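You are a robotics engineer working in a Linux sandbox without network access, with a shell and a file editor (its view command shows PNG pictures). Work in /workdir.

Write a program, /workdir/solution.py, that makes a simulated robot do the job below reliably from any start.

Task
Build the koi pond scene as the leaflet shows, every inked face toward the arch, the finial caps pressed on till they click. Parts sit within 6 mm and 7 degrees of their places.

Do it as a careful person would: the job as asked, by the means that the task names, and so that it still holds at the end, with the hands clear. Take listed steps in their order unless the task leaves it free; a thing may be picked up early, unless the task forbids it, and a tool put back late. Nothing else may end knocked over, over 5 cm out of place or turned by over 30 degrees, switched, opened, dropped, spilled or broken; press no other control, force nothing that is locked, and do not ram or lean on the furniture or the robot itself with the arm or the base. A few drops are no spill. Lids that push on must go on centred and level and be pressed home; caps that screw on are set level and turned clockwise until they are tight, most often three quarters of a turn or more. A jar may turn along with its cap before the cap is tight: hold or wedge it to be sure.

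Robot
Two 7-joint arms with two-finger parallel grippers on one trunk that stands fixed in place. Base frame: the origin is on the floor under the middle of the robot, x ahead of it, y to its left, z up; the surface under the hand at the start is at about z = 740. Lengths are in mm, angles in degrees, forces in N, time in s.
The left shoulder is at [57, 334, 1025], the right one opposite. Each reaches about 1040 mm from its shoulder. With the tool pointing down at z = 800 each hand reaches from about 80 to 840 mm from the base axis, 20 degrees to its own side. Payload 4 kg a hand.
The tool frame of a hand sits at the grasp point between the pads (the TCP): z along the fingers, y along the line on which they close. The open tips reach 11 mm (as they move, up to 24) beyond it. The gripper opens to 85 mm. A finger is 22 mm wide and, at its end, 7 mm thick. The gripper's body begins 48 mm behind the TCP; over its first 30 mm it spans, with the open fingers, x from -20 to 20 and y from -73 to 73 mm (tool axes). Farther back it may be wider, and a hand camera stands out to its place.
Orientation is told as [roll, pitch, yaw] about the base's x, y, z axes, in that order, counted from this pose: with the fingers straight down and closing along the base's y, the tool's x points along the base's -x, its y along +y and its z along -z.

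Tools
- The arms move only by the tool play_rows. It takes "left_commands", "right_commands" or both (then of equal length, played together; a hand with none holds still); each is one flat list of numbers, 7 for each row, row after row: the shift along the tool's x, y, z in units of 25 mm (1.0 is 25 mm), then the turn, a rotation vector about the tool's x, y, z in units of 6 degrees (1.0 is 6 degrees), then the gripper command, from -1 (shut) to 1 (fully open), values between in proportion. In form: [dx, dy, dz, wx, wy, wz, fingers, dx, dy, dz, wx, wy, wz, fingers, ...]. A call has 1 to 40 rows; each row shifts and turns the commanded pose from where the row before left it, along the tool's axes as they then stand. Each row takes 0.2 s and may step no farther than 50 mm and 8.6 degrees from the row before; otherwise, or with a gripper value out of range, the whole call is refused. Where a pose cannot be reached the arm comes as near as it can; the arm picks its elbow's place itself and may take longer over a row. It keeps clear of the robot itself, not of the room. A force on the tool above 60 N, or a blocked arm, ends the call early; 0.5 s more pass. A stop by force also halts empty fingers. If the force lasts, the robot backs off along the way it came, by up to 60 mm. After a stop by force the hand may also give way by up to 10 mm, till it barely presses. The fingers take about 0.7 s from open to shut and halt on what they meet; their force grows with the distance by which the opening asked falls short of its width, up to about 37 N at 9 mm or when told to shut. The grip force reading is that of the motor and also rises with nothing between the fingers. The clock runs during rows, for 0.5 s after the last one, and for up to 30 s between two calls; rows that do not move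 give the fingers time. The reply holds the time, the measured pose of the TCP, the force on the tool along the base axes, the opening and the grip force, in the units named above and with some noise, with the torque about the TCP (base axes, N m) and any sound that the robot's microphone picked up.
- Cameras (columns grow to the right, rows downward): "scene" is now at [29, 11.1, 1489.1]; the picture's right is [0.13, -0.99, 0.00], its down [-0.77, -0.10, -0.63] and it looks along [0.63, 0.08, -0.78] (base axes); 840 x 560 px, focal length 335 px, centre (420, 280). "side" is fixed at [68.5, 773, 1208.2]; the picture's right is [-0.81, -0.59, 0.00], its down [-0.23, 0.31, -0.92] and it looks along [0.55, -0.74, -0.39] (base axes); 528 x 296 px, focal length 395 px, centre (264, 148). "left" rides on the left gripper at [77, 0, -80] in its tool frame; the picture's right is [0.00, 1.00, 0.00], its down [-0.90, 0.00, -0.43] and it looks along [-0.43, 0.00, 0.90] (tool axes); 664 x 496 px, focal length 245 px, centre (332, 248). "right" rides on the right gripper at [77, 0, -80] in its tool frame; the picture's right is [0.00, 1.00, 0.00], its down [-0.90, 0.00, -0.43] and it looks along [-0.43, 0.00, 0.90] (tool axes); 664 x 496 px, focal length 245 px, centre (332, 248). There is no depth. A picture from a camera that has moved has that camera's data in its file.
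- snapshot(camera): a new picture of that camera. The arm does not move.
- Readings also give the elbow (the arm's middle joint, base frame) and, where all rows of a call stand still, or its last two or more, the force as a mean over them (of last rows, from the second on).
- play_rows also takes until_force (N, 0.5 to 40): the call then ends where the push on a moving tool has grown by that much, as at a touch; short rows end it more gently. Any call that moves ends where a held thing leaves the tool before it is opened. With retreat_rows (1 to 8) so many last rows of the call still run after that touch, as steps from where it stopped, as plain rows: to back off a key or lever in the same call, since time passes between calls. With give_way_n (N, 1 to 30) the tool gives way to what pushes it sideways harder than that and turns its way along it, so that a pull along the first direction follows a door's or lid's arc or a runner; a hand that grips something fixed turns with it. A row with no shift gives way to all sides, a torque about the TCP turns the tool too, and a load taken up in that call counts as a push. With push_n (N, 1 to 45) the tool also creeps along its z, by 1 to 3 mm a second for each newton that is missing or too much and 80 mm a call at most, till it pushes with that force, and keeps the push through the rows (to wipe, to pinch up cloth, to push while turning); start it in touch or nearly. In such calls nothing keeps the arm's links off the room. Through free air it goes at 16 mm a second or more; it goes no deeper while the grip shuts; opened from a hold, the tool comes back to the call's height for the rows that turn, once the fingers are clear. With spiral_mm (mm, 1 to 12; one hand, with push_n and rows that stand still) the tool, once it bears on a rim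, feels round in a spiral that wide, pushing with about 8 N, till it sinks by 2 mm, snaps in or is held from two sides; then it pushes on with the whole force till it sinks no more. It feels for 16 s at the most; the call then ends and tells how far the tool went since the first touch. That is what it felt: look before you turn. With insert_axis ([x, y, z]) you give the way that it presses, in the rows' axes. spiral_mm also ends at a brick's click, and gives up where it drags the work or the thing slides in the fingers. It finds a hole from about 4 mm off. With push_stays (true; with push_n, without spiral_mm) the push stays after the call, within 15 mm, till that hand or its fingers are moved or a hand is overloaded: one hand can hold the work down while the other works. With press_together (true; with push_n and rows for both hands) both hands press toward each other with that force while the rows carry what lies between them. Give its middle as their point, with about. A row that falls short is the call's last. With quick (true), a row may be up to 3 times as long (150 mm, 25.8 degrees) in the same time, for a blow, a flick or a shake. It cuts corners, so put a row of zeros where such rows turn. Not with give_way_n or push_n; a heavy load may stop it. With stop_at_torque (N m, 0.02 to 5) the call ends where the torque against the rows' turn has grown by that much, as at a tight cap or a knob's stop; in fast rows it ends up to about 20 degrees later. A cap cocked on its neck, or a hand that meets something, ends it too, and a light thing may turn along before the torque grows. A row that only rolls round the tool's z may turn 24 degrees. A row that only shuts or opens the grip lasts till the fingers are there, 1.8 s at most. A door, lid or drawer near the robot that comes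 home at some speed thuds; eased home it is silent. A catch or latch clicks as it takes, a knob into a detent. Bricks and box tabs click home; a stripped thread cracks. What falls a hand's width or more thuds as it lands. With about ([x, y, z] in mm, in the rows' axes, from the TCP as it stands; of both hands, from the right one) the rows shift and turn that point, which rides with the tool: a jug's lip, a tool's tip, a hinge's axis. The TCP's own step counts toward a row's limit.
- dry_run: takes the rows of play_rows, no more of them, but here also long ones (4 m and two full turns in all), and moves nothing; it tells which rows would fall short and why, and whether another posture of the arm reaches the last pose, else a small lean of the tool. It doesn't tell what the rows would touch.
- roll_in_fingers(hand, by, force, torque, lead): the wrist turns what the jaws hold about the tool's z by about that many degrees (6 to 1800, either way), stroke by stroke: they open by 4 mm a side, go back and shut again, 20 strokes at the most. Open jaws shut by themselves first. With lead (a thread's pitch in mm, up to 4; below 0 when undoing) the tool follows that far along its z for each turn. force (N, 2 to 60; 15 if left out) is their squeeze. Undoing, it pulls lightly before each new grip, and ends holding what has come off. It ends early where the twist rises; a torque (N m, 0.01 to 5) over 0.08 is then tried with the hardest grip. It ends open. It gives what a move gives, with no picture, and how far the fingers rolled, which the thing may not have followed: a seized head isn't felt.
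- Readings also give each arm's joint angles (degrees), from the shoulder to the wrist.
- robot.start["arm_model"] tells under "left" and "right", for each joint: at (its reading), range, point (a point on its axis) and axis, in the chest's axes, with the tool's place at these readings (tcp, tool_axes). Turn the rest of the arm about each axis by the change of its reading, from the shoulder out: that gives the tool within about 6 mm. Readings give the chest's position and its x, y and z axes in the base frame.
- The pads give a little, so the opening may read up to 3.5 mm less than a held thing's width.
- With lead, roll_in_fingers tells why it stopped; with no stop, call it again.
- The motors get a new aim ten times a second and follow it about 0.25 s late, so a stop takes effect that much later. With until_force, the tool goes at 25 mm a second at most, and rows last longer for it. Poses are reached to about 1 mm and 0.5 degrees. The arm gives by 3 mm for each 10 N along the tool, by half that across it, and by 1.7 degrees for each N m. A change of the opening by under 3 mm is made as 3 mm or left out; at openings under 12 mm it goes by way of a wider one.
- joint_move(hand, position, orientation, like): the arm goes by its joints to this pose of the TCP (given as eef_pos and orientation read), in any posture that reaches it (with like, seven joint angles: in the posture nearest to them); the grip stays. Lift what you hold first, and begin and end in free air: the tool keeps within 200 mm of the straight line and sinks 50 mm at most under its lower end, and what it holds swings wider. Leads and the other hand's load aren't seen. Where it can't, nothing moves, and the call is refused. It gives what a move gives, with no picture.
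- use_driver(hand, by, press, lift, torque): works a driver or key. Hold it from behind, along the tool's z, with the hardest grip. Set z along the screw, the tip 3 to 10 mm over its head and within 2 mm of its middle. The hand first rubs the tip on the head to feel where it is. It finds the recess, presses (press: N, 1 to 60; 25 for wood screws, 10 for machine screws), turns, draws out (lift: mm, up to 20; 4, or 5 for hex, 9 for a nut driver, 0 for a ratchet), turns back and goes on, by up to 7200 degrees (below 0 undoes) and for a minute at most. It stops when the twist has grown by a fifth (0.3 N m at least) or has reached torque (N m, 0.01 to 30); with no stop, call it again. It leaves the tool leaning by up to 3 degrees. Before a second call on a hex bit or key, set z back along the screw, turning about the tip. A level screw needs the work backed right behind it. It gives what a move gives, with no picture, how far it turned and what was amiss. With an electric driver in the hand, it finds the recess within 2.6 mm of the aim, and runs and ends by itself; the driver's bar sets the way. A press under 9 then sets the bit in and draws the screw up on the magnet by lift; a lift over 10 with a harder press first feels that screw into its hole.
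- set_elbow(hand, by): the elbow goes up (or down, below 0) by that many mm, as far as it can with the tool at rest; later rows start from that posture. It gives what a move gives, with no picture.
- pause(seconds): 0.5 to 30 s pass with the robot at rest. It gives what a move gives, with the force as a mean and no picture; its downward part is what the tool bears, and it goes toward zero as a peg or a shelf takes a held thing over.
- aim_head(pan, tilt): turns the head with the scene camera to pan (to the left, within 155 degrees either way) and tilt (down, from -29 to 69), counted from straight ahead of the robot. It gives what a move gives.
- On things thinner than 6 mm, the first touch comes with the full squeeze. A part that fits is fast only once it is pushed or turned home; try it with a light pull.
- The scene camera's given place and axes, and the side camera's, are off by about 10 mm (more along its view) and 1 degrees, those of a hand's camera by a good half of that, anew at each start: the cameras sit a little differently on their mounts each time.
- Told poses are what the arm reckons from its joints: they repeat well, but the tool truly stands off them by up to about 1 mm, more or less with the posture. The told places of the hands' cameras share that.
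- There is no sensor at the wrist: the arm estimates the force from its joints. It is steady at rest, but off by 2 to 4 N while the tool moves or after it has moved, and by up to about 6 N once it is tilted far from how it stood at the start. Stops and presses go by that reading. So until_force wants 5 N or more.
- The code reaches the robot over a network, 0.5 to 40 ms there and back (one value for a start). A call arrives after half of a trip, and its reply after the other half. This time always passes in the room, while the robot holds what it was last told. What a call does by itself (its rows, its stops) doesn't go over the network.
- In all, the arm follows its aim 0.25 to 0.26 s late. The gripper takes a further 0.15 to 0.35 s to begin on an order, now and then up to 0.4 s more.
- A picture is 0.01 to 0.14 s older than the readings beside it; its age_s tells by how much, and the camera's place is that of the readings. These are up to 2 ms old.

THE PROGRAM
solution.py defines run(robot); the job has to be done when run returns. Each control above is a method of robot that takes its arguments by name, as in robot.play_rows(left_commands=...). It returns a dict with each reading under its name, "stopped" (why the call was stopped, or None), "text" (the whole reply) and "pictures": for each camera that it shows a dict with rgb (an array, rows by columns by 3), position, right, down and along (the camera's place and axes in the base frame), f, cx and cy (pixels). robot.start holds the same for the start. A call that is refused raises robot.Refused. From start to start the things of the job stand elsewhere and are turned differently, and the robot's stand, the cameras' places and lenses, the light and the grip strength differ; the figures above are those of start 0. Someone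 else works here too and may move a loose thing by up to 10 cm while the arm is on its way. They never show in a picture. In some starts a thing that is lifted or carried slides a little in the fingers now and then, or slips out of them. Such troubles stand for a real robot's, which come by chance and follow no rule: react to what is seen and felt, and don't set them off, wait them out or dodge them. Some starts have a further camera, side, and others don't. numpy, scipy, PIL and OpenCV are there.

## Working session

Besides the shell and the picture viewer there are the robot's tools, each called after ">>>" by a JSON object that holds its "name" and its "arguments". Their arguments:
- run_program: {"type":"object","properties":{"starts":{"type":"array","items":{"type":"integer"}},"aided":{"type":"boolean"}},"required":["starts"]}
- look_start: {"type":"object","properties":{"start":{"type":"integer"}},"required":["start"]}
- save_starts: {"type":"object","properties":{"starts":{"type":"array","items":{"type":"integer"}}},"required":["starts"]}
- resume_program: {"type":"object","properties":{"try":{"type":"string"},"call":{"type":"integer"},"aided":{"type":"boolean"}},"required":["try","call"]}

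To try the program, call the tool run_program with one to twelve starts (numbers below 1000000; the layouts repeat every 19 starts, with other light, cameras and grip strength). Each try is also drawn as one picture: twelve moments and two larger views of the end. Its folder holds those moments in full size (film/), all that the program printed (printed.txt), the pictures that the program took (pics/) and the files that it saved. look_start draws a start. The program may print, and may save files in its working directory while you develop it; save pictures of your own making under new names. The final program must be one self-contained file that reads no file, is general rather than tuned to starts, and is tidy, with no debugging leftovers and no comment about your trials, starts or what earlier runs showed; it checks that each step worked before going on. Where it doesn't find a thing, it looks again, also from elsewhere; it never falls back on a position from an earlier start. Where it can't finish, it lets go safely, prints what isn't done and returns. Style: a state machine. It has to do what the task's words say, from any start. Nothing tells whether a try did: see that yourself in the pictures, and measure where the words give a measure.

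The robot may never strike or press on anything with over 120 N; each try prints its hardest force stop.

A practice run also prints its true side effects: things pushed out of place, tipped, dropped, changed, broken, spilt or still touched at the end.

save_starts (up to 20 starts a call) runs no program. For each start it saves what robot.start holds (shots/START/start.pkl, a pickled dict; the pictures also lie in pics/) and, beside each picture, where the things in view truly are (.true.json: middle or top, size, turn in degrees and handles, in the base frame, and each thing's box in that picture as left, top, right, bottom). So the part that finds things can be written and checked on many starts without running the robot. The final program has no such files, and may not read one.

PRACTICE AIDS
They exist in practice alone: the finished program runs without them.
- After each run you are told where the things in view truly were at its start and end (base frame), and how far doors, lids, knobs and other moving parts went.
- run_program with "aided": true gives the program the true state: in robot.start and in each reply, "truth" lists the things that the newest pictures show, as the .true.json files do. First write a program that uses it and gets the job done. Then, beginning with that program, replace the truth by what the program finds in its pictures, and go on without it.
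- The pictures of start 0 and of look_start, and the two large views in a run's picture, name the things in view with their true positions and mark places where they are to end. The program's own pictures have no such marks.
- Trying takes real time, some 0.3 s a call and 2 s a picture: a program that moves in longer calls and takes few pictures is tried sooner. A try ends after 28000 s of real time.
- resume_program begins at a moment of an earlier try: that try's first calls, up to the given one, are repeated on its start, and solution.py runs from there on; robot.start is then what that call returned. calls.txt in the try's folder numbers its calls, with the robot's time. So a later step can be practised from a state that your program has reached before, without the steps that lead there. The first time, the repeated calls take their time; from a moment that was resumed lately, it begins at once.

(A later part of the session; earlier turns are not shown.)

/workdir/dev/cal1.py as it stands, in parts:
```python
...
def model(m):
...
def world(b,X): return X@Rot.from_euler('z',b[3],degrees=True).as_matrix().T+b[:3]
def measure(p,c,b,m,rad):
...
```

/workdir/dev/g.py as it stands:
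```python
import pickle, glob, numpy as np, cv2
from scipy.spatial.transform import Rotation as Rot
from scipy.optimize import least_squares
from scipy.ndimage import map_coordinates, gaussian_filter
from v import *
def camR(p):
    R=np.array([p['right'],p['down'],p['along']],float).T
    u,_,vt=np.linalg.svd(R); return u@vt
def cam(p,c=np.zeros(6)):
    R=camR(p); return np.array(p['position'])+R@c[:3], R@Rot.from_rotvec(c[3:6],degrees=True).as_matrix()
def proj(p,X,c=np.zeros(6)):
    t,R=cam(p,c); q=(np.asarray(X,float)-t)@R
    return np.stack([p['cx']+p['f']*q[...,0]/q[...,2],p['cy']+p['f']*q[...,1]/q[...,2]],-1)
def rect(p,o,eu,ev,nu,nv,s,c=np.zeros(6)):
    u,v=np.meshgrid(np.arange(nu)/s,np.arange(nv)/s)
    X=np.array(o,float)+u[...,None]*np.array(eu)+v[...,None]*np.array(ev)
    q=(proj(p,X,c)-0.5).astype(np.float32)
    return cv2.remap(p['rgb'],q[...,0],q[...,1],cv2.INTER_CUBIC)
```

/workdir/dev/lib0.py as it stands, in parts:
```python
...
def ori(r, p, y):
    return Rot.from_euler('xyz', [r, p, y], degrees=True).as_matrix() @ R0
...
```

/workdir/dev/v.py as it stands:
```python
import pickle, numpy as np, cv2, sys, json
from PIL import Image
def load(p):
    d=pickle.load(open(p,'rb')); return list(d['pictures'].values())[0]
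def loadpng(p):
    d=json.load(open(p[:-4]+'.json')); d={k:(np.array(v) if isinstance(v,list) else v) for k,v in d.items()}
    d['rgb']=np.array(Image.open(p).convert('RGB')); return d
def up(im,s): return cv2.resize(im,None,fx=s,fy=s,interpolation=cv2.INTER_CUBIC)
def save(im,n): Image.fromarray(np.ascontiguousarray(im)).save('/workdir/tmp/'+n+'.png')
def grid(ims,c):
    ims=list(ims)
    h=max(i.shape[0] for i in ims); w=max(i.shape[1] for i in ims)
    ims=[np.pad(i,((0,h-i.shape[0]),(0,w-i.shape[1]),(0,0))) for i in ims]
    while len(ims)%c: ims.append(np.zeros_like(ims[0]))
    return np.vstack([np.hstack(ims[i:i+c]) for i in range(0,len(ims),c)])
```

```bash
cd /workdir; cat dev/cal1.py dev/cal4.py dev/cal5.py; ls runs/005*; ls runs/003_start0
```

```text
from g import *
np.set_printoptions(precision=3,suppress=True,linewidth=200)
f=sorted(glob.glob('../runs/003_start0/base_left*.pkl'))
P=[load(x) for x in f]; P=[P[i] for i in (0,1,2,3,4,5,6,9,10,11)]
# model params
names=['pitch','L','l','w','y1','y3','y5','y7','yp','xp','hs','bx0','bx1','by','bias']
m0=np.array([19,120.4,16.4,3.3,60,32,50,26,98.5,-76,14.3,-94,94,114,0.])
def model(m):
    d=dict(zip(names,m)); R=[]
    for r in range(9):
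        x=(4-r)*d['pitch']
        if r%2==0: R.append((x,0,d['w'],d['L'],12,1))
        else:
            for s in (1,-1): R.append((x,s*d['y%d'%r],d['w'],d['l'],3,1))
    for s in (1,-1): R.append((d['xp'],s*d['yp'],d['hs'],d['hs'],3,3))
    X=[];N=[];K=[]
    for x,y,w,l,n,n2 in R:
        for s in (1,-1):
            for t in ((np.arange(n)+1)/(n+1)-.5): X.append((x+s*w/2,y+t*l,0)); N.append((s,0,0)); K.append(0)
            for t in ((np.arange(n2)+1)/(n2+1)-.5): X.append((x+t*w,y+s*l/2,0)); N.append((0,s,0)); K.append(0)
    for t in np.linspace(-.9,.9,10):
        X.append((d['bx1'],t*114,0));N.append((1,0,0));K.append(1)
        X.append((d['bx0'],t*114,0));N.append((-1,0,0));K.append(1)
        for s in (1,-1): X.append((t*94,s*d['by'],0));N.append((0,s,0));K.append(1)
    return np.array(X,float),np.array(N,float),np.array(K)
def world(b,X): return X@Rot.from_euler('z',b[3],degrees=True).as_matrix().T+b[:3]
def measure(p,c,b,m,rad):
    X,N,K=model(m); T=np.cross(N,[0,0,1])
    q=proj(p,world(b,X),c); t=proj(p,world(b,X+T*.1),c)-q; t/=np.linalg.norm(t,axis=1)[:,None]
    n=np.stack([t[:,1],-t[:,0]],1); n*=np.sign(((proj(p,world(b,X+N*.1),c)-q)*n).sum(1))[:,None]
    im=p['rgb'].astype(float); ch=[im[...,0], im[...,2]-im[...,0]]
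    s=np.arange(-rad-1,rad+1.01,.25); pts=q[:,None]+s[None,:,None]*n[:,None]-.5
    pr=np.where(K[:,None]==0,*[np.mean([map_coordinates(h,[pts[...,1]+k*t[:,1,None],pts[...,0]+k*t[:,0,None]],order=3,mode='nearest') for k in (-.6,0,.6)],0) for h in ch])
    g=pr[:,4:]-pr[:,:-4]; ss=s[2:-2]; i=np.clip(g.argmax(1),1,g.shape[1]-2); a=np.arange(len(i))
    y0,y1,y2=g[a,i-1],g[a,i],g[a,i+1]; off=ss[i]+.25*.5*(y0-y2)/np.minimum(y0-2*y1+y2,-1e-6)
    dark=gaussian_filter(im.max(2),3)
    ok=(y1>15)&(y1>=y0)&(y1>=y2)&(q>5).all(1)&(q<[659,491]).all(1)
    ok&=map_coordinates(dark,[q[:,1],q[:,0]],order=1)>70
    return ok,q+off[:,None]*n,n,K
c=np.zeros(6); b=np.array([616,99,767,0.]); m=m0.copy(); cv=np.zeros((len(P),6))
for it,rad in enumerate((4,3,2,1.5,1.5)):
    M=[measure(p,c+cv[i],b,m,rad) for i,p in enumerate(P)]
    def res(z,full=False):
        c,b,m,cv=z[:6],z[6:10],z[10:10+len(m0)],z[10+len(m0):].reshape(-1,6)
        X=world(b,model(m)[0]); r=[]
        for p,k,(ok,q,n,K) in zip(P,cv,M): r.append((((proj(p,X,c+k)-q)*n).sum(1)+m[-1]*(K==0))[ok]/.15)
        if full: return r
        return np.concatenate(r+[cv.ravel()/np.tile([.3,.3,.3,.05,.05,.05],len(P)),(m-m0)/3])
    z=least_squares(res,np.r_[c,b,m,cv.ravel()],loss='soft_l1').x
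    c,b,m,cv=z[:6],z[6:10],z[10:10+len(m0)],z[10+len(m0):].reshape(-1,6)
    print(c,b,dict(zip(names,m.round(2).tolist())),[(len(r),round(np.median(abs(r))*.15,3)) for r in res(z,True)])
print(cv)
from g import *
from lib0 import ori
import re
exec(open('cal1.py').read().split('c=np.zeros(6); b=')[0].split('# model params')[1])
np.set_printoptions(precision=2,suppress=True,linewidth=200)
m=np.array([19,121.2,17.2,3.7,60,32,50,26,99,-76,14.8,-94,94,115,-.45])
AM=pickle.load(open('../shots/0/start.pkl','rb'))['arm_model']
def fk(M,q):
    R=np.eye(3);t=np.zeros(3);ax=[];pt=[]
    for i in range(7):
        a=np.array(M['axis'][i]);a=a/np.linalg.norm(a);p=np.array(M['point'][i])
        ax.append(R@a);pt.append(R@p+t)
        Ri=Rot.from_rotvec(a*np.radians(q[i]-M['at'][i])).as_matrix(); t=t+R@(p-Ri@p); R=R@Ri
    return R@np.array(M['tcp'])+t+[0,0,1024.8],R@np.array(M['tool_axes']).T,np.array(ax),np.array(pt)+[0,0,1024.8]
V=[]
for i in (0,1,2,3,4,5,6,9,10,11,12,13,14,15,16,17):
    d=pickle.load(open(glob.glob('../runs/003_start0/*_%02d.pkl'%i)[0],'rb')); V.append((i,d['pictures']['left'],d['state']['left_joint angles'],d['state']))
for n,q in (('leaf0',[1.4, 26.7, -45.5, 93.8, 61.6, 48.9, 105.8]),('leaf3',[17.4, 50.6, -29.4, 86.2, 92.0, 41.4, 77.7]),('leaf4',[2.6, 44.1, -27.2, 100.3, 106.1, 30.2, 69.0]),('base0',[10.5, 70.3, -50.1, 27.1, 41.0, 100.3, 148.3])):
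    V.append((n,load('../runs/002_start0/%s.pkl'%n),q,None))
cl=np.array([-1.094,-0.193,0.087,0.157,0.241,0.119]); b=np.array([615.2,99,766,.08])
MM=[]
for i,p,q,s in V:
    c=cl.copy()
    if i in (14,15,16,17): c[:3]+=camR(p).T@[0,0,1.5 if i==14 else 4]
    for rad in (2.5,2,2,1.5,1.5,1.5):
        ok,qq,n,K=measure(p,c,b,m,rad); X=world(b,model(m)[0])
        f=lambda c:np.r_[(((proj(p,X,c)-qq)*n).sum(1)+m[-1]*(K==0))[ok]/.15,(c-cl)/[5,5,5,1,1,1]]
        c=least_squares(f,c,loss='soft_l1').x
    MM.append((ok,qq,n,K))
    t0,R0=cam(p,cl);t1,R1=cam(p,c)
    print(i,ok.sum(),round(np.median(abs(f(c)))*.15,2),t1-t0,Rot.from_matrix(R1@R0.T).as_rotvec(degrees=True),np.array(q), fk(AM['left'],q)[0]-s['left_eef_pos'] if s else '')
X0=model(m)[0]
def res(z,mode):
    c,b,dq,g=z[:6],z[6:10],z[10:17],z[17:24]; X=world(b,X0); r=[]
    for (i,p,q,s),(ok,qq,n,K) in zip(V,MM):
        t,R=cam(p,c); tcp,_,ax,pt=fk(AM['left'],q)
        mass=[(pt[2],2.5),(pt[3],1.2),(pt[4],1),(pt[5],.7),(pt[6],.5),((pt[6]+tcp)/2,1.2)]
        tau=np.array([sum(np.cross(x-pt[j],[0,0,-9.8e-3*w])@ax[j] for k,(x,w) in enumerate(mass) if k+2>j) for j in range(7)])
        d=np.radians(dq*(mode&1)+g*tau/10*(mode>>1&1))
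        w=d@ax; t=t+(d[:,None]*np.cross(ax,t-pt)).sum(0); R=Rot.from_rotvec(w).as_matrix()@R
        u=(X-t)@R; u=np.array([p['cx'],p['cy']])+p['f']*u[:,:2]/u[:,2:]
        r.append((((u-qq)*n).sum(1)+m[-1]*(K==0))[ok]/.15)
    return r
for mode in (0,1,2,3):
    z=least_squares(lambda z:np.concatenate(res(z,mode)+[z[10:]/.5]),np.r_[cl,b,np.zeros(14)],loss='soft_l1').x
    print(mode,z,np.array([np.median(abs(r))*.15 for r in res(z,mode)]))
from g import *
exec(open('cal1.py').read().split('c=np.zeros(6); b=')[0].split('# model params')[1])
np.set_printoptions(precision=2,suppress=True,linewidth=200)
m=np.array([19,121.2,17.2,3.7,60,32,50,26,99,-76,14.8,-94,94,115,-.45])
cl=np.array([-1.094,-0.193,0.087,0.157,0.241,0.119]); b=np.array([616,100,766.5,0])
cr=np.array([-3.048,1.82,1.188,-0.082,0.579,0.304])
def pnp(p,c0):
    c=c0.copy()
    for rad in (3,2,2,1.5,1.5,1.5):
        ok,qq,n,K=measure(p,c,b,m,rad); X=world(b,model(m)[0])
        f=lambda c:np.r_[(((proj(p,X,c)-qq)*n).sum(1)+m[-1]*(K==0))[ok]/.15,(c-c0)/[5,5,5,1,1,1]]
        c=least_squares(f,c,loss='cauchy').x
    return c,ok.sum(),np.median(abs(f(c)))*.15
L=lambda i: load(glob.glob('../runs/004_start0/*_%02d.pkl'%i)[0])
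if __name__=='__main__':
  for i in range(6,15):
    p=L(i); c,n,e=pnp(p,cl); t,R=cam(p,c)
    if i==6: R6=R
    print(i,n,round(e,2),p['position'],t,t+R@[0,36,105],Rot.from_matrix(R@R6.T).as_rotvec(degrees=True))
  out=[]
  for i,z in ((3,983-81),(5,771)):
    p=L(i); c,n,e=pnp(p,cr); print(c,n,e)
    im=rect(p,[(640 if i==3 else 654.4)-1.5,200,z+75],[0,-1,0],[0,0,-1],1600,800,8,c).copy()
    for u in range(0,201,10):
        for v in range(0,101,10): cv2.circle(im,(int(u*8),int(v*8)),2,(255,0,255),-1)
    out.append(im)
  save(grid(out,1),'a')
runs/005_start0:
calls.txt
film
film.png
gv_left_00.pkl
gv_left_01.pkl
gv_left_02.pkl
gv_left_03.pkl
pics
printed.txt
solution.py

runs/005_start19:
calls.txt
film
film.png
gv_left_00.pkl
gv_left_01.pkl
gv_left_02.pkl
gv_left_03.pkl
pics
printed.txt
solution.py
base_left_00.pkl
base_left_01.pkl
base_left_02.pkl
base_left_03.pkl
base_left_04.pkl
base_left_05.pkl
base_left_06.pkl
base_left_07.pkl
base_left_08.pkl
base_left_09.pkl
base_left_10.pkl
base_left_11.pkl
base_left_12.pkl
beam_right_25.pkl
beam_right_26.pkl
calls.txt
cap_right_27.pkl
cap_right_28.pkl
cap_right_29.pkl
cap_right_30.pkl
crack_right_18.pkl
crack_right_19.pkl
crack_right_20.pkl
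crack_right_21.pkl
crack_right_22.pkl
crack_right_23.pkl
crack_right_24.pkl
film
film.png
grip_right_31.pkl
grip_right_32.pkl
grip_right_33.pkl
grip_right_34.pkl
gview_left_35.pkl
gview_left_36.pkl
pics
prack_left_13.pkl
prack_left_14.pkl
prack_left_15.pkl
prack_left_16.pkl
prack_left_17.pkl
printed.txt
solution.py
```

```bash
cd /workdir/dev; python -c "
from v import *
ims=[load('../runs/005_start0/gv_left_%02d.pkl'%i)['rgb'][::-1,::-1] for i in range(4)]
save(grid(ims,2),'a')
"; cat ../runs/005_start0/printed.txt | tail -8
```

```text
down uf                t  54.1 err [ 0.4 -0.1  0.1] [0.2, 44.9, 89.9] [-0.1, -1.5, 1.6] [-27.3, 61.4, -45.3, 68.6, -7.2, 60.7, 94.8]
up                     t  55.6 err [ 0.1 -0.3 -0.2] [0.1, 44.9, 89.9] [-0.9, -0.9, 0.6] [-27.4, 60.5, -45.5, 68.3, -7.4, 61.5, 94.3]
zeros                  t  58.1 err [ 0.1 -0.3 -0.3] [0.1, 44.9, 89.9] [-1.0, -1.0, 0.6] [-27.4, 60.5, -45.5, 68.3, -7.4, 61.5, 94.3]
move [470 100 960] left t 62.4 [476.3, 101.5, 959.3] [-5.8, -58.4, -32.7] F [-0.3, -0.6, 0.4] T [0.08, 0.07, 0.18] op 85.1 0.0 [1.9, 19.9, -17.0, 145.0, 23.1, -41.8, 175.4] [] dt 4.8
move [560 -50 950] right t 64.9 [559.3, -49.8, 950.4] [0.1, 0.0, -40.1] F [0.1, 0.1, -0.3] T [-0.18, -0.04, -0.16] op 0.0 29.5 [14.3, 43.7, -31.3, 65.4, 21.7, 76.3, 96.5] [] dt 2.9
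move [560 -50 950] right t 68.1 [560.4, -50.0, 951.0] [-0.2, 0.0, -129.9] F [0.1, 0.0, -0.7] T [-0.15, -0.27, -0.17] op 0.0 29.3 [23.9, 40.8, -10.3, 65.3, 6.8, 74.5, 16.5] [] dt 3.6
move [560 -50 950] right t 69.8 [560.4, -49.9, 949.8] [-0.2, 0.0, -129.9] F [-0.2, 0.1, 0.0] T [-0.14, -0.19, -0.24] op 13.9 0.0 [23.9, 40.9, -10.3, 65.4, 6.8, 74.4, 16.5] [] dt 1.4
move [560 -50 900] right t 73.8 [560.3, -50.6, 898.7] [-0.2, -0.3, -40.2] F [-0.1, -0.3, 0.9] T [0.04, -0.03, -0.13] op 13.9 0.1 [14.2, 46.5, -30.7, 70.1, 23.6, 69.6, 94.7] [] dt 3.9
```

View /workdir/tmp/a.png

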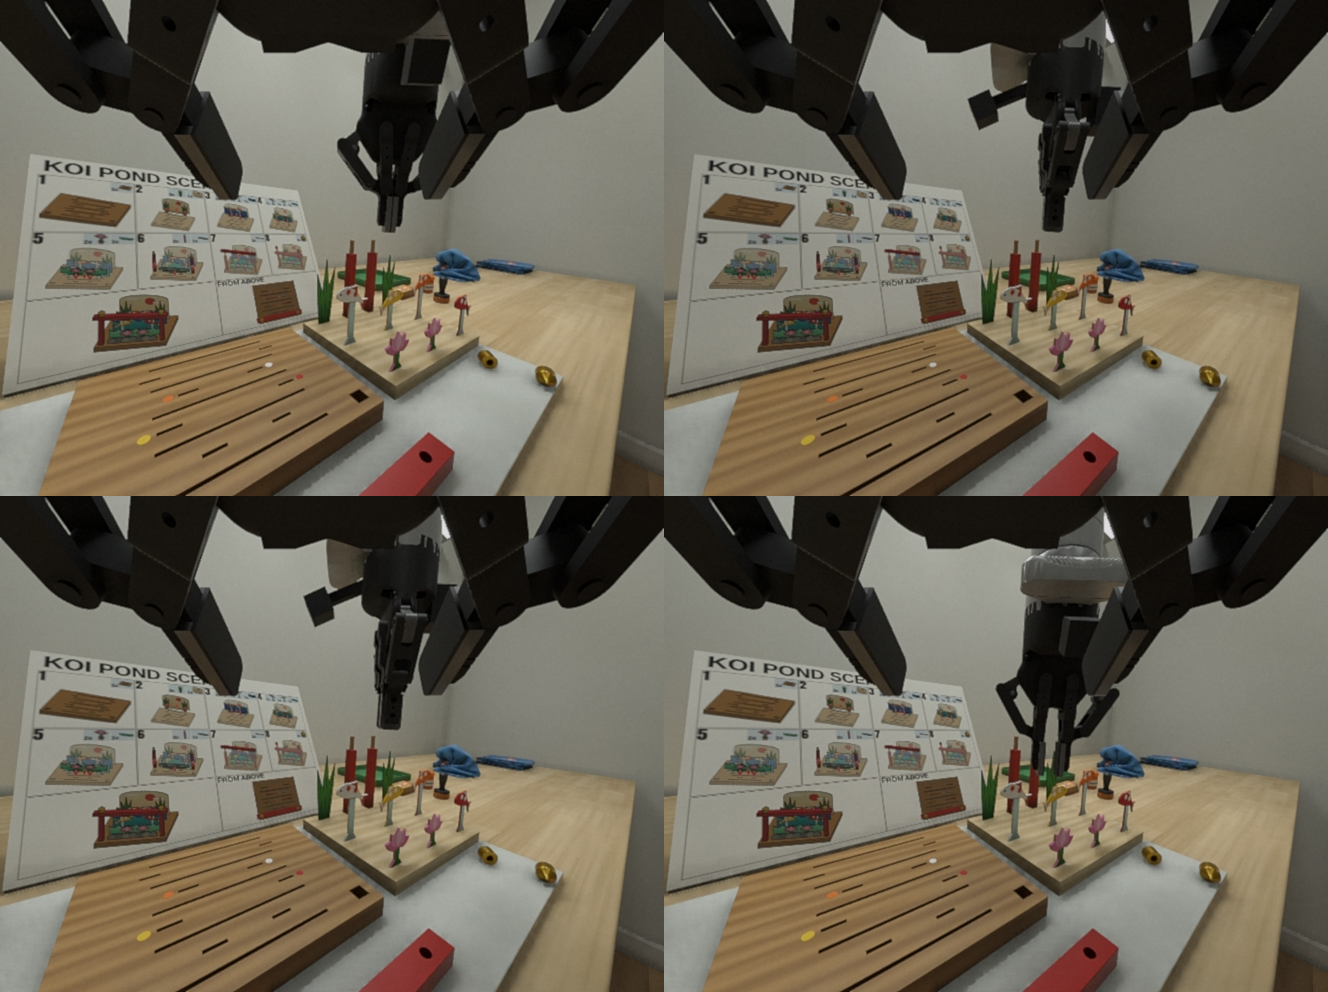

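View /workdir/start0/pics/000_scene.png

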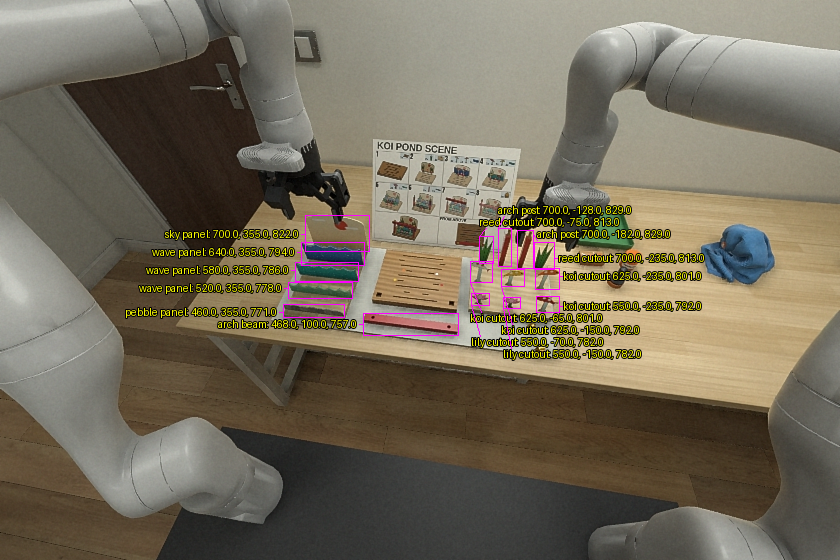

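```bash
cd /workdir/dev; cat > gp.py <<'E'
from g import *
from lib0 import ori
cl=np.array([-1.094,-0.193,0.087,0.157,0.241,0.119])
out=[]
for i,ax in ((0,1),(3,1),(1,0)):
    d=pickle.load(open('../runs/005_start0/gv_left_%02d.pkl'%i,'rb')); p=d['pictures']['left']; s=d['state']
    t=np.array(s['right_eef_pos']); R=ori(*s['right_orientation'])
    eu=R[:,ax]; ev=R[:,2]; S=4
    # plane through the near face
    n=np.cross(eu,ev); n*=np.sign((np.array(p['position'])-t)@n)
    im=rect(p,t+n*(8 if ax==1 else 0)-eu*(80 if ax==1 else 60)-ev*200,eu,ev,160*S,240*S,S,cl)
    im=(np.clip((im/255.)**.5,0,1)*255).astype(np.uint8).copy()
    for u in range(0,161,10):
        for v in range(0,241,10): cv2.circle(im,(u*S,v*S),2 if (v!=200 and u!=(80 if ax==1 else 60)) else 3,(255,0,255) if (v!=200 and u!=(80 if ax==1 else 60)) else (255,255,0),-1)
    out.append(im)
save(grid(out,3),'a')
E
python gp.py
```

```text
(no output)
```

View /workdir/tmp/a.png

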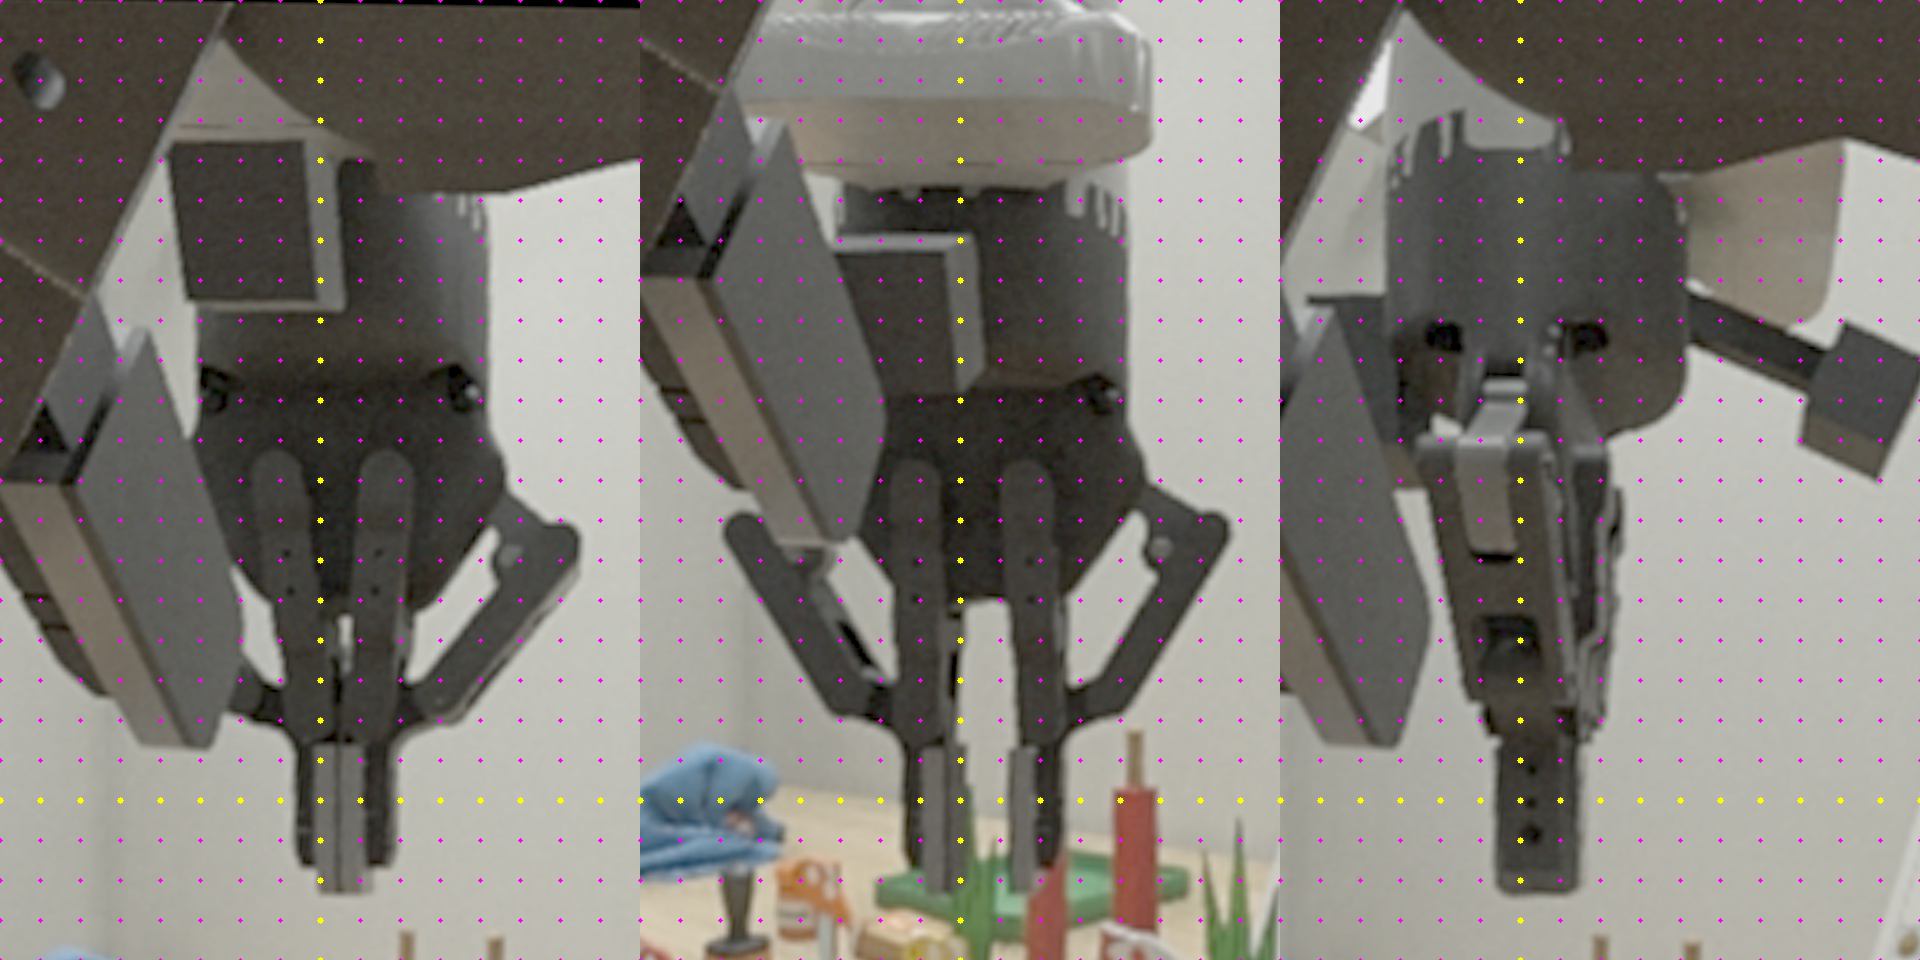

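```bash
cd /workdir/dev; ls ../runs/004_start0/*.pkl; python -c "
from v import *
import glob
L=lambda r,i: load(glob.glob('../runs/%s_start0/*_%02d.pkl'%(r,i))[0])['rgb'][::-1,::-1]
save(grid([L('004',i) for i in (4,5,6,15,16,17)],3),'a')
save(grid([L('003',i) for i in (25,26,27,28,29,30)],3),'b')
"
```

```text
../runs/004_start0/gv_left_18.pkl
../runs/004_start0/gv_left_19.pkl
../runs/004_start0/gv_left_20.pkl
../runs/004_start0/gv_left_21.pkl
../runs/004_start0/held_left_02.pkl
../runs/004_start0/held_left_04.pkl
../runs/004_start0/held_left_06.pkl
../runs/004_start0/held_right_16.pkl
../runs/004_start0/held_right_17.pkl
../runs/004_start0/obs_right_03.pkl
../runs/004_start0/obs_right_05.pkl
../runs/004_start0/pre_left_00.pkl
../runs/004_start0/pre_left_01.pkl
../runs/004_start0/pre_right_15.pkl
../runs/004_start0/small_left_07.pkl
../runs/004_start0/small_left_08.pkl
../runs/004_start0/small_left_09.pkl
../runs/004_start0/small_left_10.pkl
../runs/004_start0/small_left_11.pkl
../runs/004_start0/small_left_12.pkl
../runs/004_start0/small_left_13.pkl
../runs/004_start0/small_left_14.pkl
```

View /workdir/tmp/a.png

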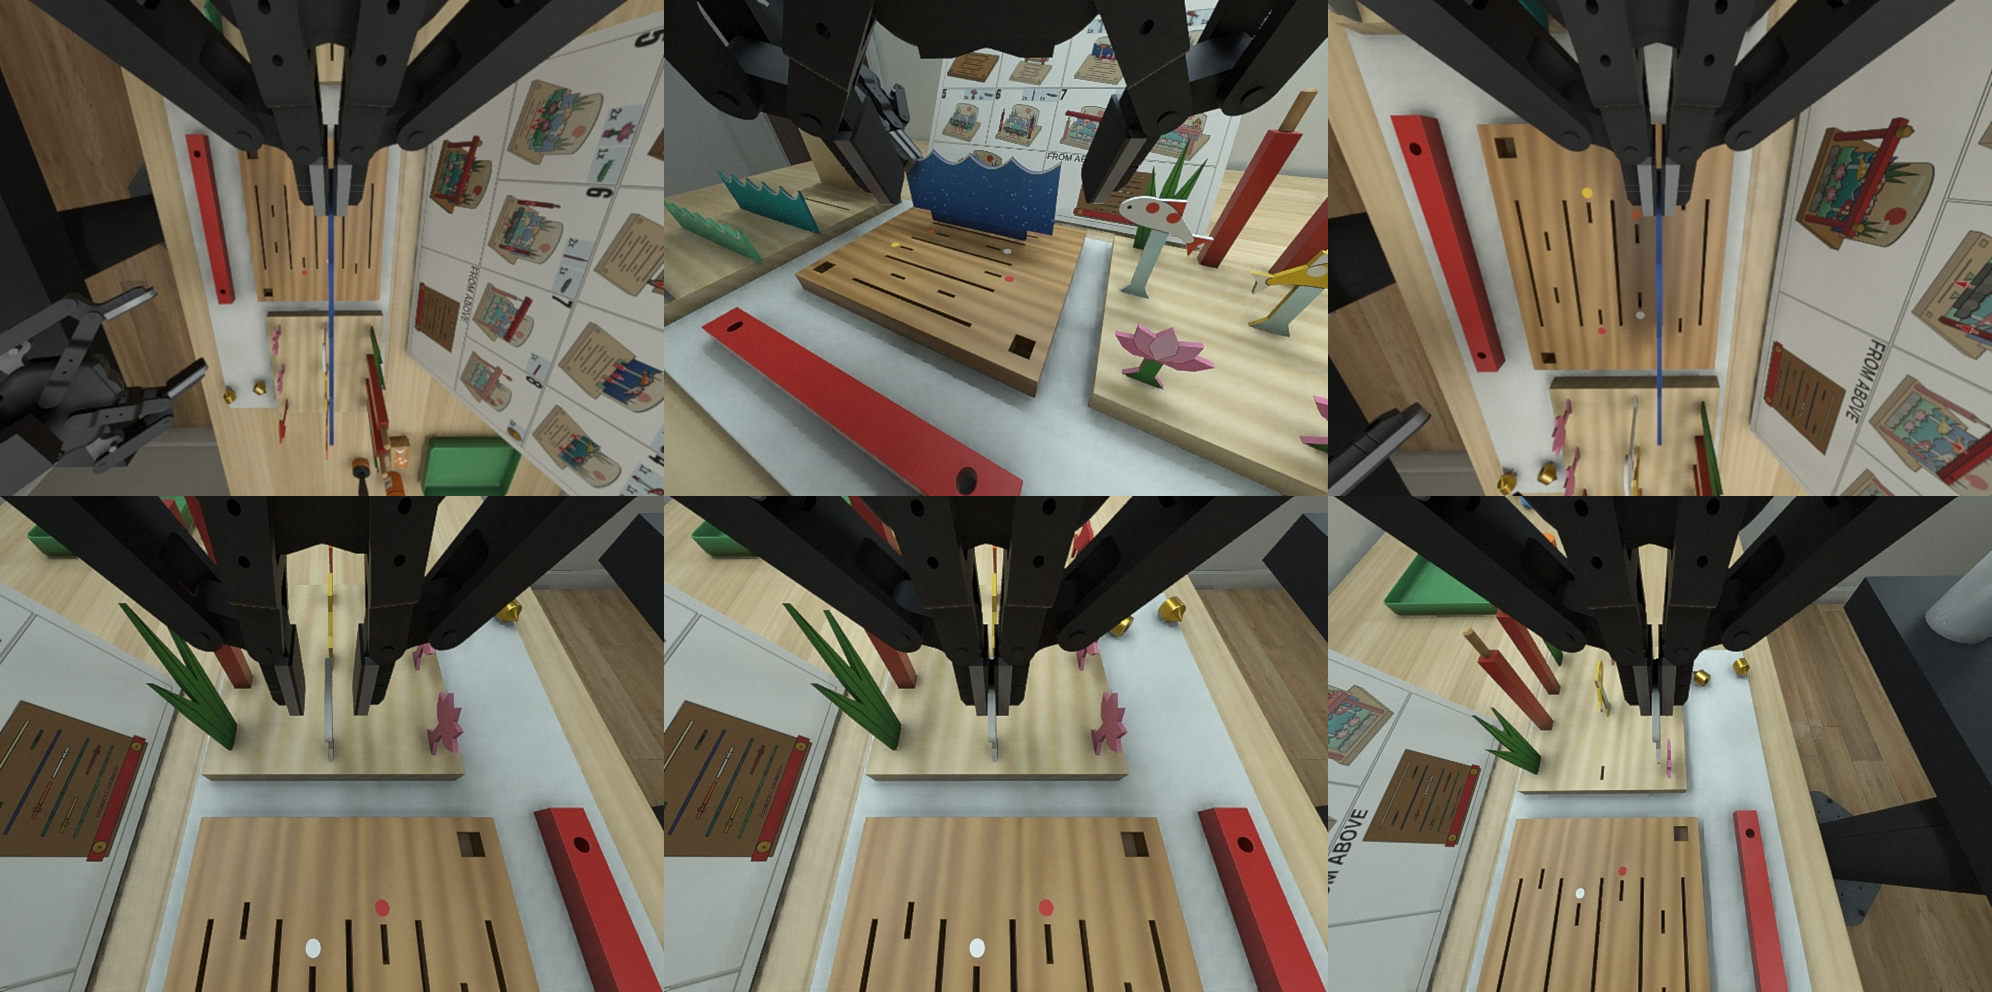

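View /workdir/tmp/b.png

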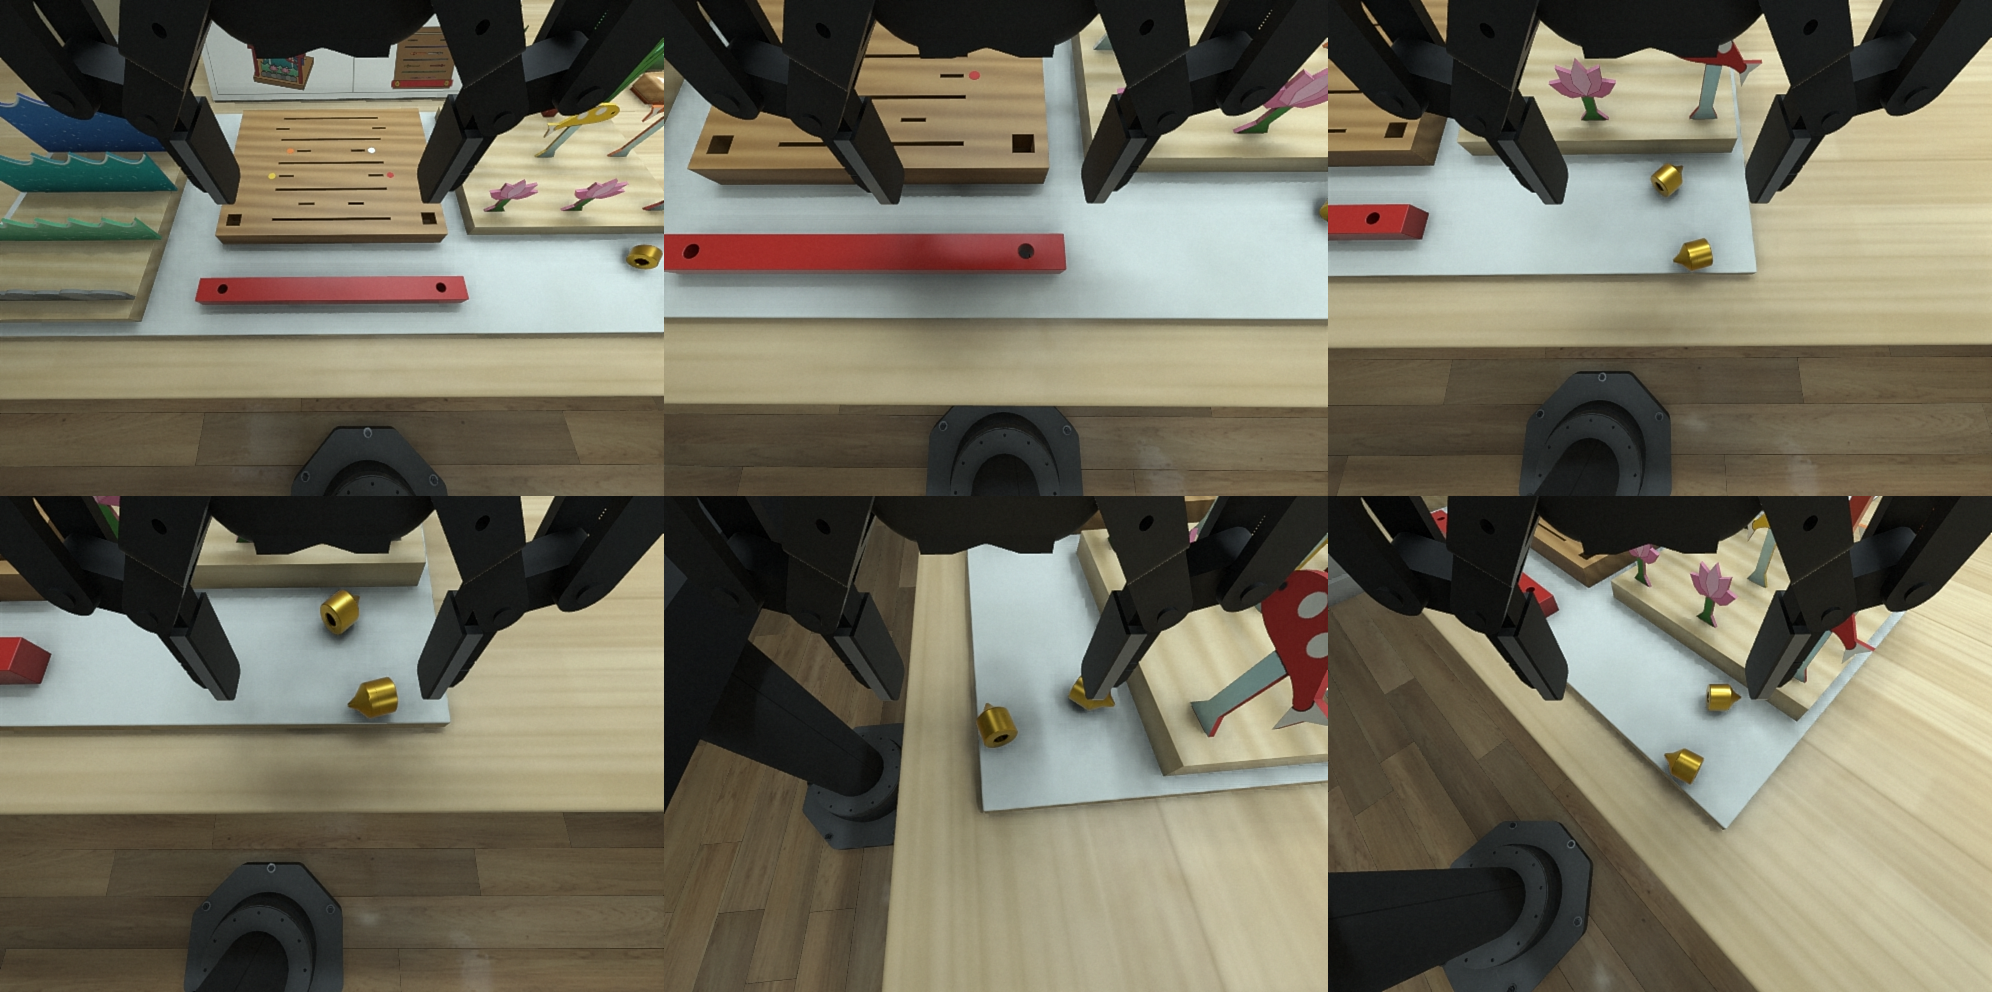

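```bash
cd /workdir/dev; cat > lib1.py <<'E'
import numpy as np, pickle, time
from scipy.spatial.transform import Rotation as Rot
from scipy.optimize import least_squares
from scipy.ndimage import map_coordinates, gaussian_filter
np.set_printoptions(precision=2,suppress=True,linewidth=200)
R0 = np.diag([-1.0, 1.0, -1.0])
def ori(r, p, y): return Rot.from_euler('xyz', [r, p, y], degrees=True).as_matrix() @ R0
def rv(v): return Rot.from_rotvec(np.array(v,float),degrees=True).as_matrix()
def vr(R): return Rot.from_matrix(R).as_rotvec(degrees=True)
def flat(side, phi): return rv([-side*phi,0,0])@ori(0,0,90*side)
def camR(p):
    u,_,vt=np.linalg.svd(np.array([p['right'],p['down'],p['along']],float).T); return u@vt
def cam(p,c=np.zeros(6)):
    R=camR(p); return np.array(p['position'])+R@c[:3], R@rv(c[3:6])
def proj(p,X,c=np.zeros(6)):
    t,R=cam(p,c); q=(np.asarray(X,float)-t)@R
    return np.stack([p['cx']+p['f']*q[...,0]/q[...,2],p['cy']+p['f']*q[...,1]/q[...,2]],-1)
E
python - <<'E'
s=open('/workdir/dev/cal1.py').read().split('c=np.zeros(6); b=')[0].split('# model params')[1]
s+='''
MM=np.array([19,121.2,17.2,3.7,60,32,50,26,99,-76,14.8,-94,94,115,-.45])
CC={'left':np.array([-1.094,-0.193,0.087,0.157,0.241,0.119]),'right':np.array([-3.048,1.82,1.188,-0.082,0.579,0.304])}
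BB=np.array([616,100,766.5,0])
def pnp(p,c0):
    c=c0.copy(); X=world(BB,model(MM)[0])
    for rad in (3,2,2,1.5,1.5,1.5):
        ok,qq,n,K=measure(p,c,BB,MM,rad)
        f=lambda c:np.r_[(((proj(p,X,c)-qq)*n).sum(1)+MM[-1]*(K==0))[ok]/.15,(c-c0)/[3,3,3,.5,.5,.5]]
        c=least_squares(f,c,loss='cauchy').x
    return c,ok.sum(),np.median(abs(f(c)))*.15
class Bot:
    def __init__(s, robot):
        s.r = robot; s.last = robot.start; s.n = 0
        s.g = {h: float(np.clip(robot.start[h+'_opening']/42.5-1,-1,1)) if robot.start[h+'_grasp_force']<10 else -1. for h in ('left','right')}
        s.c = {h: s.pose(h) for h in s.g}
        s.T = {h: (np.zeros(3),np.eye(3)) for h in s.g}
    def pose(s, h): return np.array(s.last[h+'_eef_pos'], float), ori(*s.last[h+'_orientation'])
    def true(s,h):
        p,R=s.pose(h); t,Q=s.T[h]; return Q@p+t,Q@R
    def go(s, h, p1, R1=None, step=40, turn=8, grip=None, still=0, tag='', raw=False, **kw):
        p, R = s.c[h]; p1=np.array(p1,float); t,Q=s.T[h]
        if not raw: p1=Q.T@(p1-t); R1=None if R1 is None else Q.T@R1
        if R1 is None: R1 = R
        if grip is not None: s.g[h] = grip/42.5-1
        w=vr(R.T@R1); n=int(max(1,np.ceil(np.linalg.norm(p1-p)/step),np.ceil(np.linalg.norm(w)/turn)))
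        rows=[list((R@rv(w*i/n)).T@(p1-p)/n/25)+list(w/n/6)+[s.g[h]] for i in range(n)]+[[0]*6+[s.g[h]]]*still
        s.c[h]=(p1,R1)
        for i in range(0,len(rows),40):
            s.last=s.r.play_rows(**{h+'_commands':[float(v) for r in rows[i:i+40] for v in r]},**kw)
            if s.last['stopped'] or 'push_n' in kw or 'give_way_n' in kw: s.c[h]=s.pose(h); break
        s.show(h,tag); return s.last
    def by(s,h,d,**kw): return s.go(h,s.c[h][0]+np.array(d,float),raw=True,**kw)
    def grip(s,h,w,n=1): return s.by(h,[0,0,0],grip=w,still=n,tag='grip %s'%w)
    def show(s,h,tag=''):
        if tag is None: return
        L=s.last; p,R=s.true(h); snd=[l for l in L['text'].split('\\n') if 'sound' in l.lower() or 'heard' in l.lower()]
        print('%-12s'%tag,h[0],'t%.0f'%L['time_s'],'tip',p+24*R[:,2],'ori',L[h+'_orientation'],'F',L[h+'_wrist_force'],'op',L[h+'_opening'],L[h+'_grasp_force'],(L['stopped'] or '')[:50],*snd)
    def look(s,h,name,fit=True):
        r=s.r.snapshot(camera=h); r['state']={a:c for a,c in s.last.items() if a not in('pictures','truth','text')}
        pickle.dump(r,open('%s_%s_%02d.pkl'%(name,h,s.n),'wb')); s.n+=1
        if fit:
            p=r['pictures'][h]; c,n,e=pnp(p,CC[h]); t0,Ra=cam(p,CC[h]); t1,Rb=cam(p,c)
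            Q=Rb@Ra.T; s.T[h]=(t1-Q@t0,Q); print('pnp',h,n,round(e,2),s.true(h)[0]-s.pose(h)[0],vr(Q))
        return r
def tip(t,R): return np.array(t,float)-24*R[:,2]
'''
open('/workdir/dev/lib1.py','a').write(s)
E
cat > e5.py <<'E'
def run(robot):
    b=Bot(robot); h='right'; R=flat(-1,0)
    b.go('left',[430,300,1050],ori(0,0,0))
    b.go(h,tip([625,-65,900],R),R,grip=20)
    b.look(h,'pre')
    b.go(h,tip([625,-65,832],R),R,step=15)
    b.grip(h,0,2)
    b.by(h,[0,0,20],step=5,tag='lift'); b.by(h,[0,0,70],tag='lift')
    S=np.array([635,68,833.])
    b.go(h,tip(S+[0,0,90],R),R); b.go(h,tip(S+[0,0,20],R),R,step=20)
    b.look(h,'hover')
    b.go('left',[490,170,880],ori(0,-40,-30),tag='obs'); b.look('left','obs')
    b.go(h,tip(S+[0,0,16],R),R,step=2); b.look(h,'hover'); b.look('left','obs')
    for d in ([0,0],[.5,0],[-.5,0],[1,0],[-1,0],[1.5,0],[-1.5,0],[2,0],[-2,0],[0,1],[0,-1],[0,2],[0,-2],[0,3],[0,-3],[0,0]):
        b.go(h,tip(S+[d[0],d[1],17],R),R,step=3,tag=None)
        b.go(h,tip(S+[d[0],d[1],3],R),R,step=2,until_force=6,tag=str(d))
    print(b.last['text'])
    b.look('left','in')
E
cat lib1.py e5.py > ../solution.py
```

```text
(no output)
```

>>> {"name": "run_program", "arguments": {"starts": [0]}}

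```text
start 0: the program ran to its end; ended at 64 s after 48 calls; force stops 0; side effects: pond koi white is still touched; picture: runs/006_start0/film.png
truly, at the start (base frame, mm): sky panel middle [700.0, 355.0, 822.0], turned -90.0 degrees; reed cutout middle [700.0, -75.0, 813.0], turned -90.0 degrees; reed cutout middle [700.0, -235.0, 813.0], turned -90.0 degrees; wave panel middle [640.0, 355.0, 794.0], turned -90.0 degrees; koi cutout middle [625.0, -235.0, 801.0], turned -90.0 degrees; koi cutout middle [625.0, -65.0, 801.0], turned -90.0 degrees; wave panel middle [580.0, 355.0, 786.0], turned -90.0 degrees; koi cutout middle [625.0, -150.0, 792.0], turned -90.0 degrees; koi cutout middle [550.0, -235.0, 792.0], turned -90.0 degrees; wave panel middle [520.0, 355.0, 778.0], turned -90.0 degrees; lily cutout middle [550.0, -70.0, 782.0], turned -90.0 degrees; lily cutout middle [550.0, -150.0, 782.0], turned -90.0 degrees; pebble panel middle [460.0, 355.0, 771.0], turned -90.0 degrees; arch post middle [700.0, -128.0, 829.0], turned -90.0 degrees; arch post middle [700.0, -182.0, 829.0], turned -90.0 degrees; arch beam middle [468.0, 100.0, 757.0], turned -90.0 degrees
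truly, at the end (base frame, mm): sky panel middle [700.0, 355.0, 822.0], turned -90.0 degrees; reed cutout middle [700.0, -75.0, 813.0], turned -90.0 degrees; reed cutout middle [700.0, -235.0, 813.0], turned -90.0 degrees; wave panel middle [640.0, 355.0, 794.0], turned -90.0 degrees; koi cutout middle [625.0, -235.0, 801.0], turned -90.0 degrees; koi cutout middle [634.0, 68.0, 805.0], turned -90.0 degrees; wave panel middle [580.0, 355.0, 786.0], turned -90.0 degrees; koi cutout middle [625.0, -150.0, 792.0], turned -90.0 degrees; koi cutout middle [550.0, -235.0, 792.0], turned -90.0 degrees; wave panel middle [520.0, 355.0, 778.0], turned -90.0 degrees; lily cutout middle [550.0, -70.0, 782.0], turned -90.0 degrees; lily cutout middle [550.0, -150.0, 782.0], turned -90.0 degrees; pebble panel middle [460.0, 355.0, 771.0], turned -90.0 degrees; arch post middle [700.0, -128.0, 829.0], turned -90.0 degrees; arch post middle [700.0, -182.0, 829.0], turned -90.0 degrees; arch beam middle [468.0, 100.0, 757.0], turned -90.0 degrees
, 0.2, -90.0] F [-0.4, -0.6, 0.8] op 2.6 32.9 stopped in row 3 (right hand): the force on the to
[1.5, 0]     r t38 tip [637.15  67.77 847.75] ori [0.2, -0.4, -90.0] F [-0.8, -0.5, 0.9] op 2.6 32.3 stopped in row 5 (right hand): the force on the to
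[-1.5, 0]    r t40 tip [632.65  68.07 847.87] ori [0.2, -0.4, -90.0] F [-0.6, 0.3, 0.7] op 2.6 32.2 stopped in row 5 (right hand): the force on the to
[2, 0]       r t43 tip [637.21  68.08 847.85] ori [0.1, 0.1, -90.0] F [-0.7, 0.1, 0.1] op 2.6 32.5 stopped in row 5 (right hand): the force on the to
[-2, 0]      r t45 tip [633.11  67.78 847.86] ori [0.1, 0.1, -90.0] F [-0.4, -0.2, 0.6] op 2.6 32.9 stopped in row 5 (right hand): the force on the to
[0, 1]       r t48 tip [635.22  69.2  835.56] ori [0.2, -0.4, -90.0] F [0.5, 0.1, 0.6] op 2.6 31.9 
[0, -1]      r t51 tip [634.81  66.67 847.66] ori [0.1, -0.4, -90.0] F [-1.4, -0.6, 0.3] op 2.6 32.2 stopped in row 5 (right hand): the force on the to
[0, 2]       r t54 tip [635.15  70.17 847.66] ori [0.2, -0.4, -90.0] F [-0.6, 0.4, 1.0] op 2.6 32.4 stopped in row 5 (right hand): the force on the to
[0, -2]      r t56 tip [635.01  66.34 847.95] ori [0.1, 0.0, -90.0] F [-0.4, -0.6, 0.3] op 2.6 32.2 stopped in row 5 (right hand): the force on the to
[0, 3]       r t59 tip [635.51  71.14 847.77] ori [0.1, 0.0, -90.4] F [-0.3, -1.1, 1.0] op 2.6 32.3 stopped in row 5 (right hand): the force on the to
[0, -3]      r t61 tip [634.27  65.14 847.95] ori [0.0, 0.0, -89.9] F [-0.3, -0.5, 1.0] op 2.6 31.9 stopped in row 5 (right hand): the force on the to
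[0, 0]       r t64 tip [635.03  68.27 834.96] ori [0.0, 0.0, -89.9] F [0.2, -0.4, 1.3] op 2.6 32.5 
time_s: 64.3
left_eef_pos: [489.6, 169.6, 880.0]
left_orientation: [-0.2, -40.1, -30.1]
left_wrist_force: [-1.4, -1.1, 0.9]
left_ft_torque: [0.1, -0.1, 0.45]
left_opening: 85.1
left_grasp_force: 0.0
left_joint angles: [-32.3, 41.0, -64.8, 136.8, 129.5, 32.3, 73.9]
left_elbow: [285.0, 483.1, 1346.0]
right_eef_pos: [633.7, 67.8, 859.8]
right_orientation: [0.0, 0.0, -89.9]
right_wrist_force: [0.2, -0.4, 1.3]
right_ft_torque: [-0.09, -0.02, -0.04]
right_opening: 2.6
right_grasp_force: 32.5
right_joint angles: [31.4, 67.0, -15.4, 28.1, 14.2, 85.8, 51.5]
right_elbow: [393.0, -132.9, 1191.1]
right joints allow a turn about the tool's z of: [240.0, -130.0]
chest position: [-0.1, 0.1, 1024.8]
chest axes: [[1.0, 0.0, 0.0], [0.0, 1.0, 0.0], [0.0, 0.0, 1.0]]
head pan, tilt: [7.5, 50.9]
pnp left 222 0.19 [ 3.22 -0.63  1.83] [-0.05 -0.12 -0.33]
```

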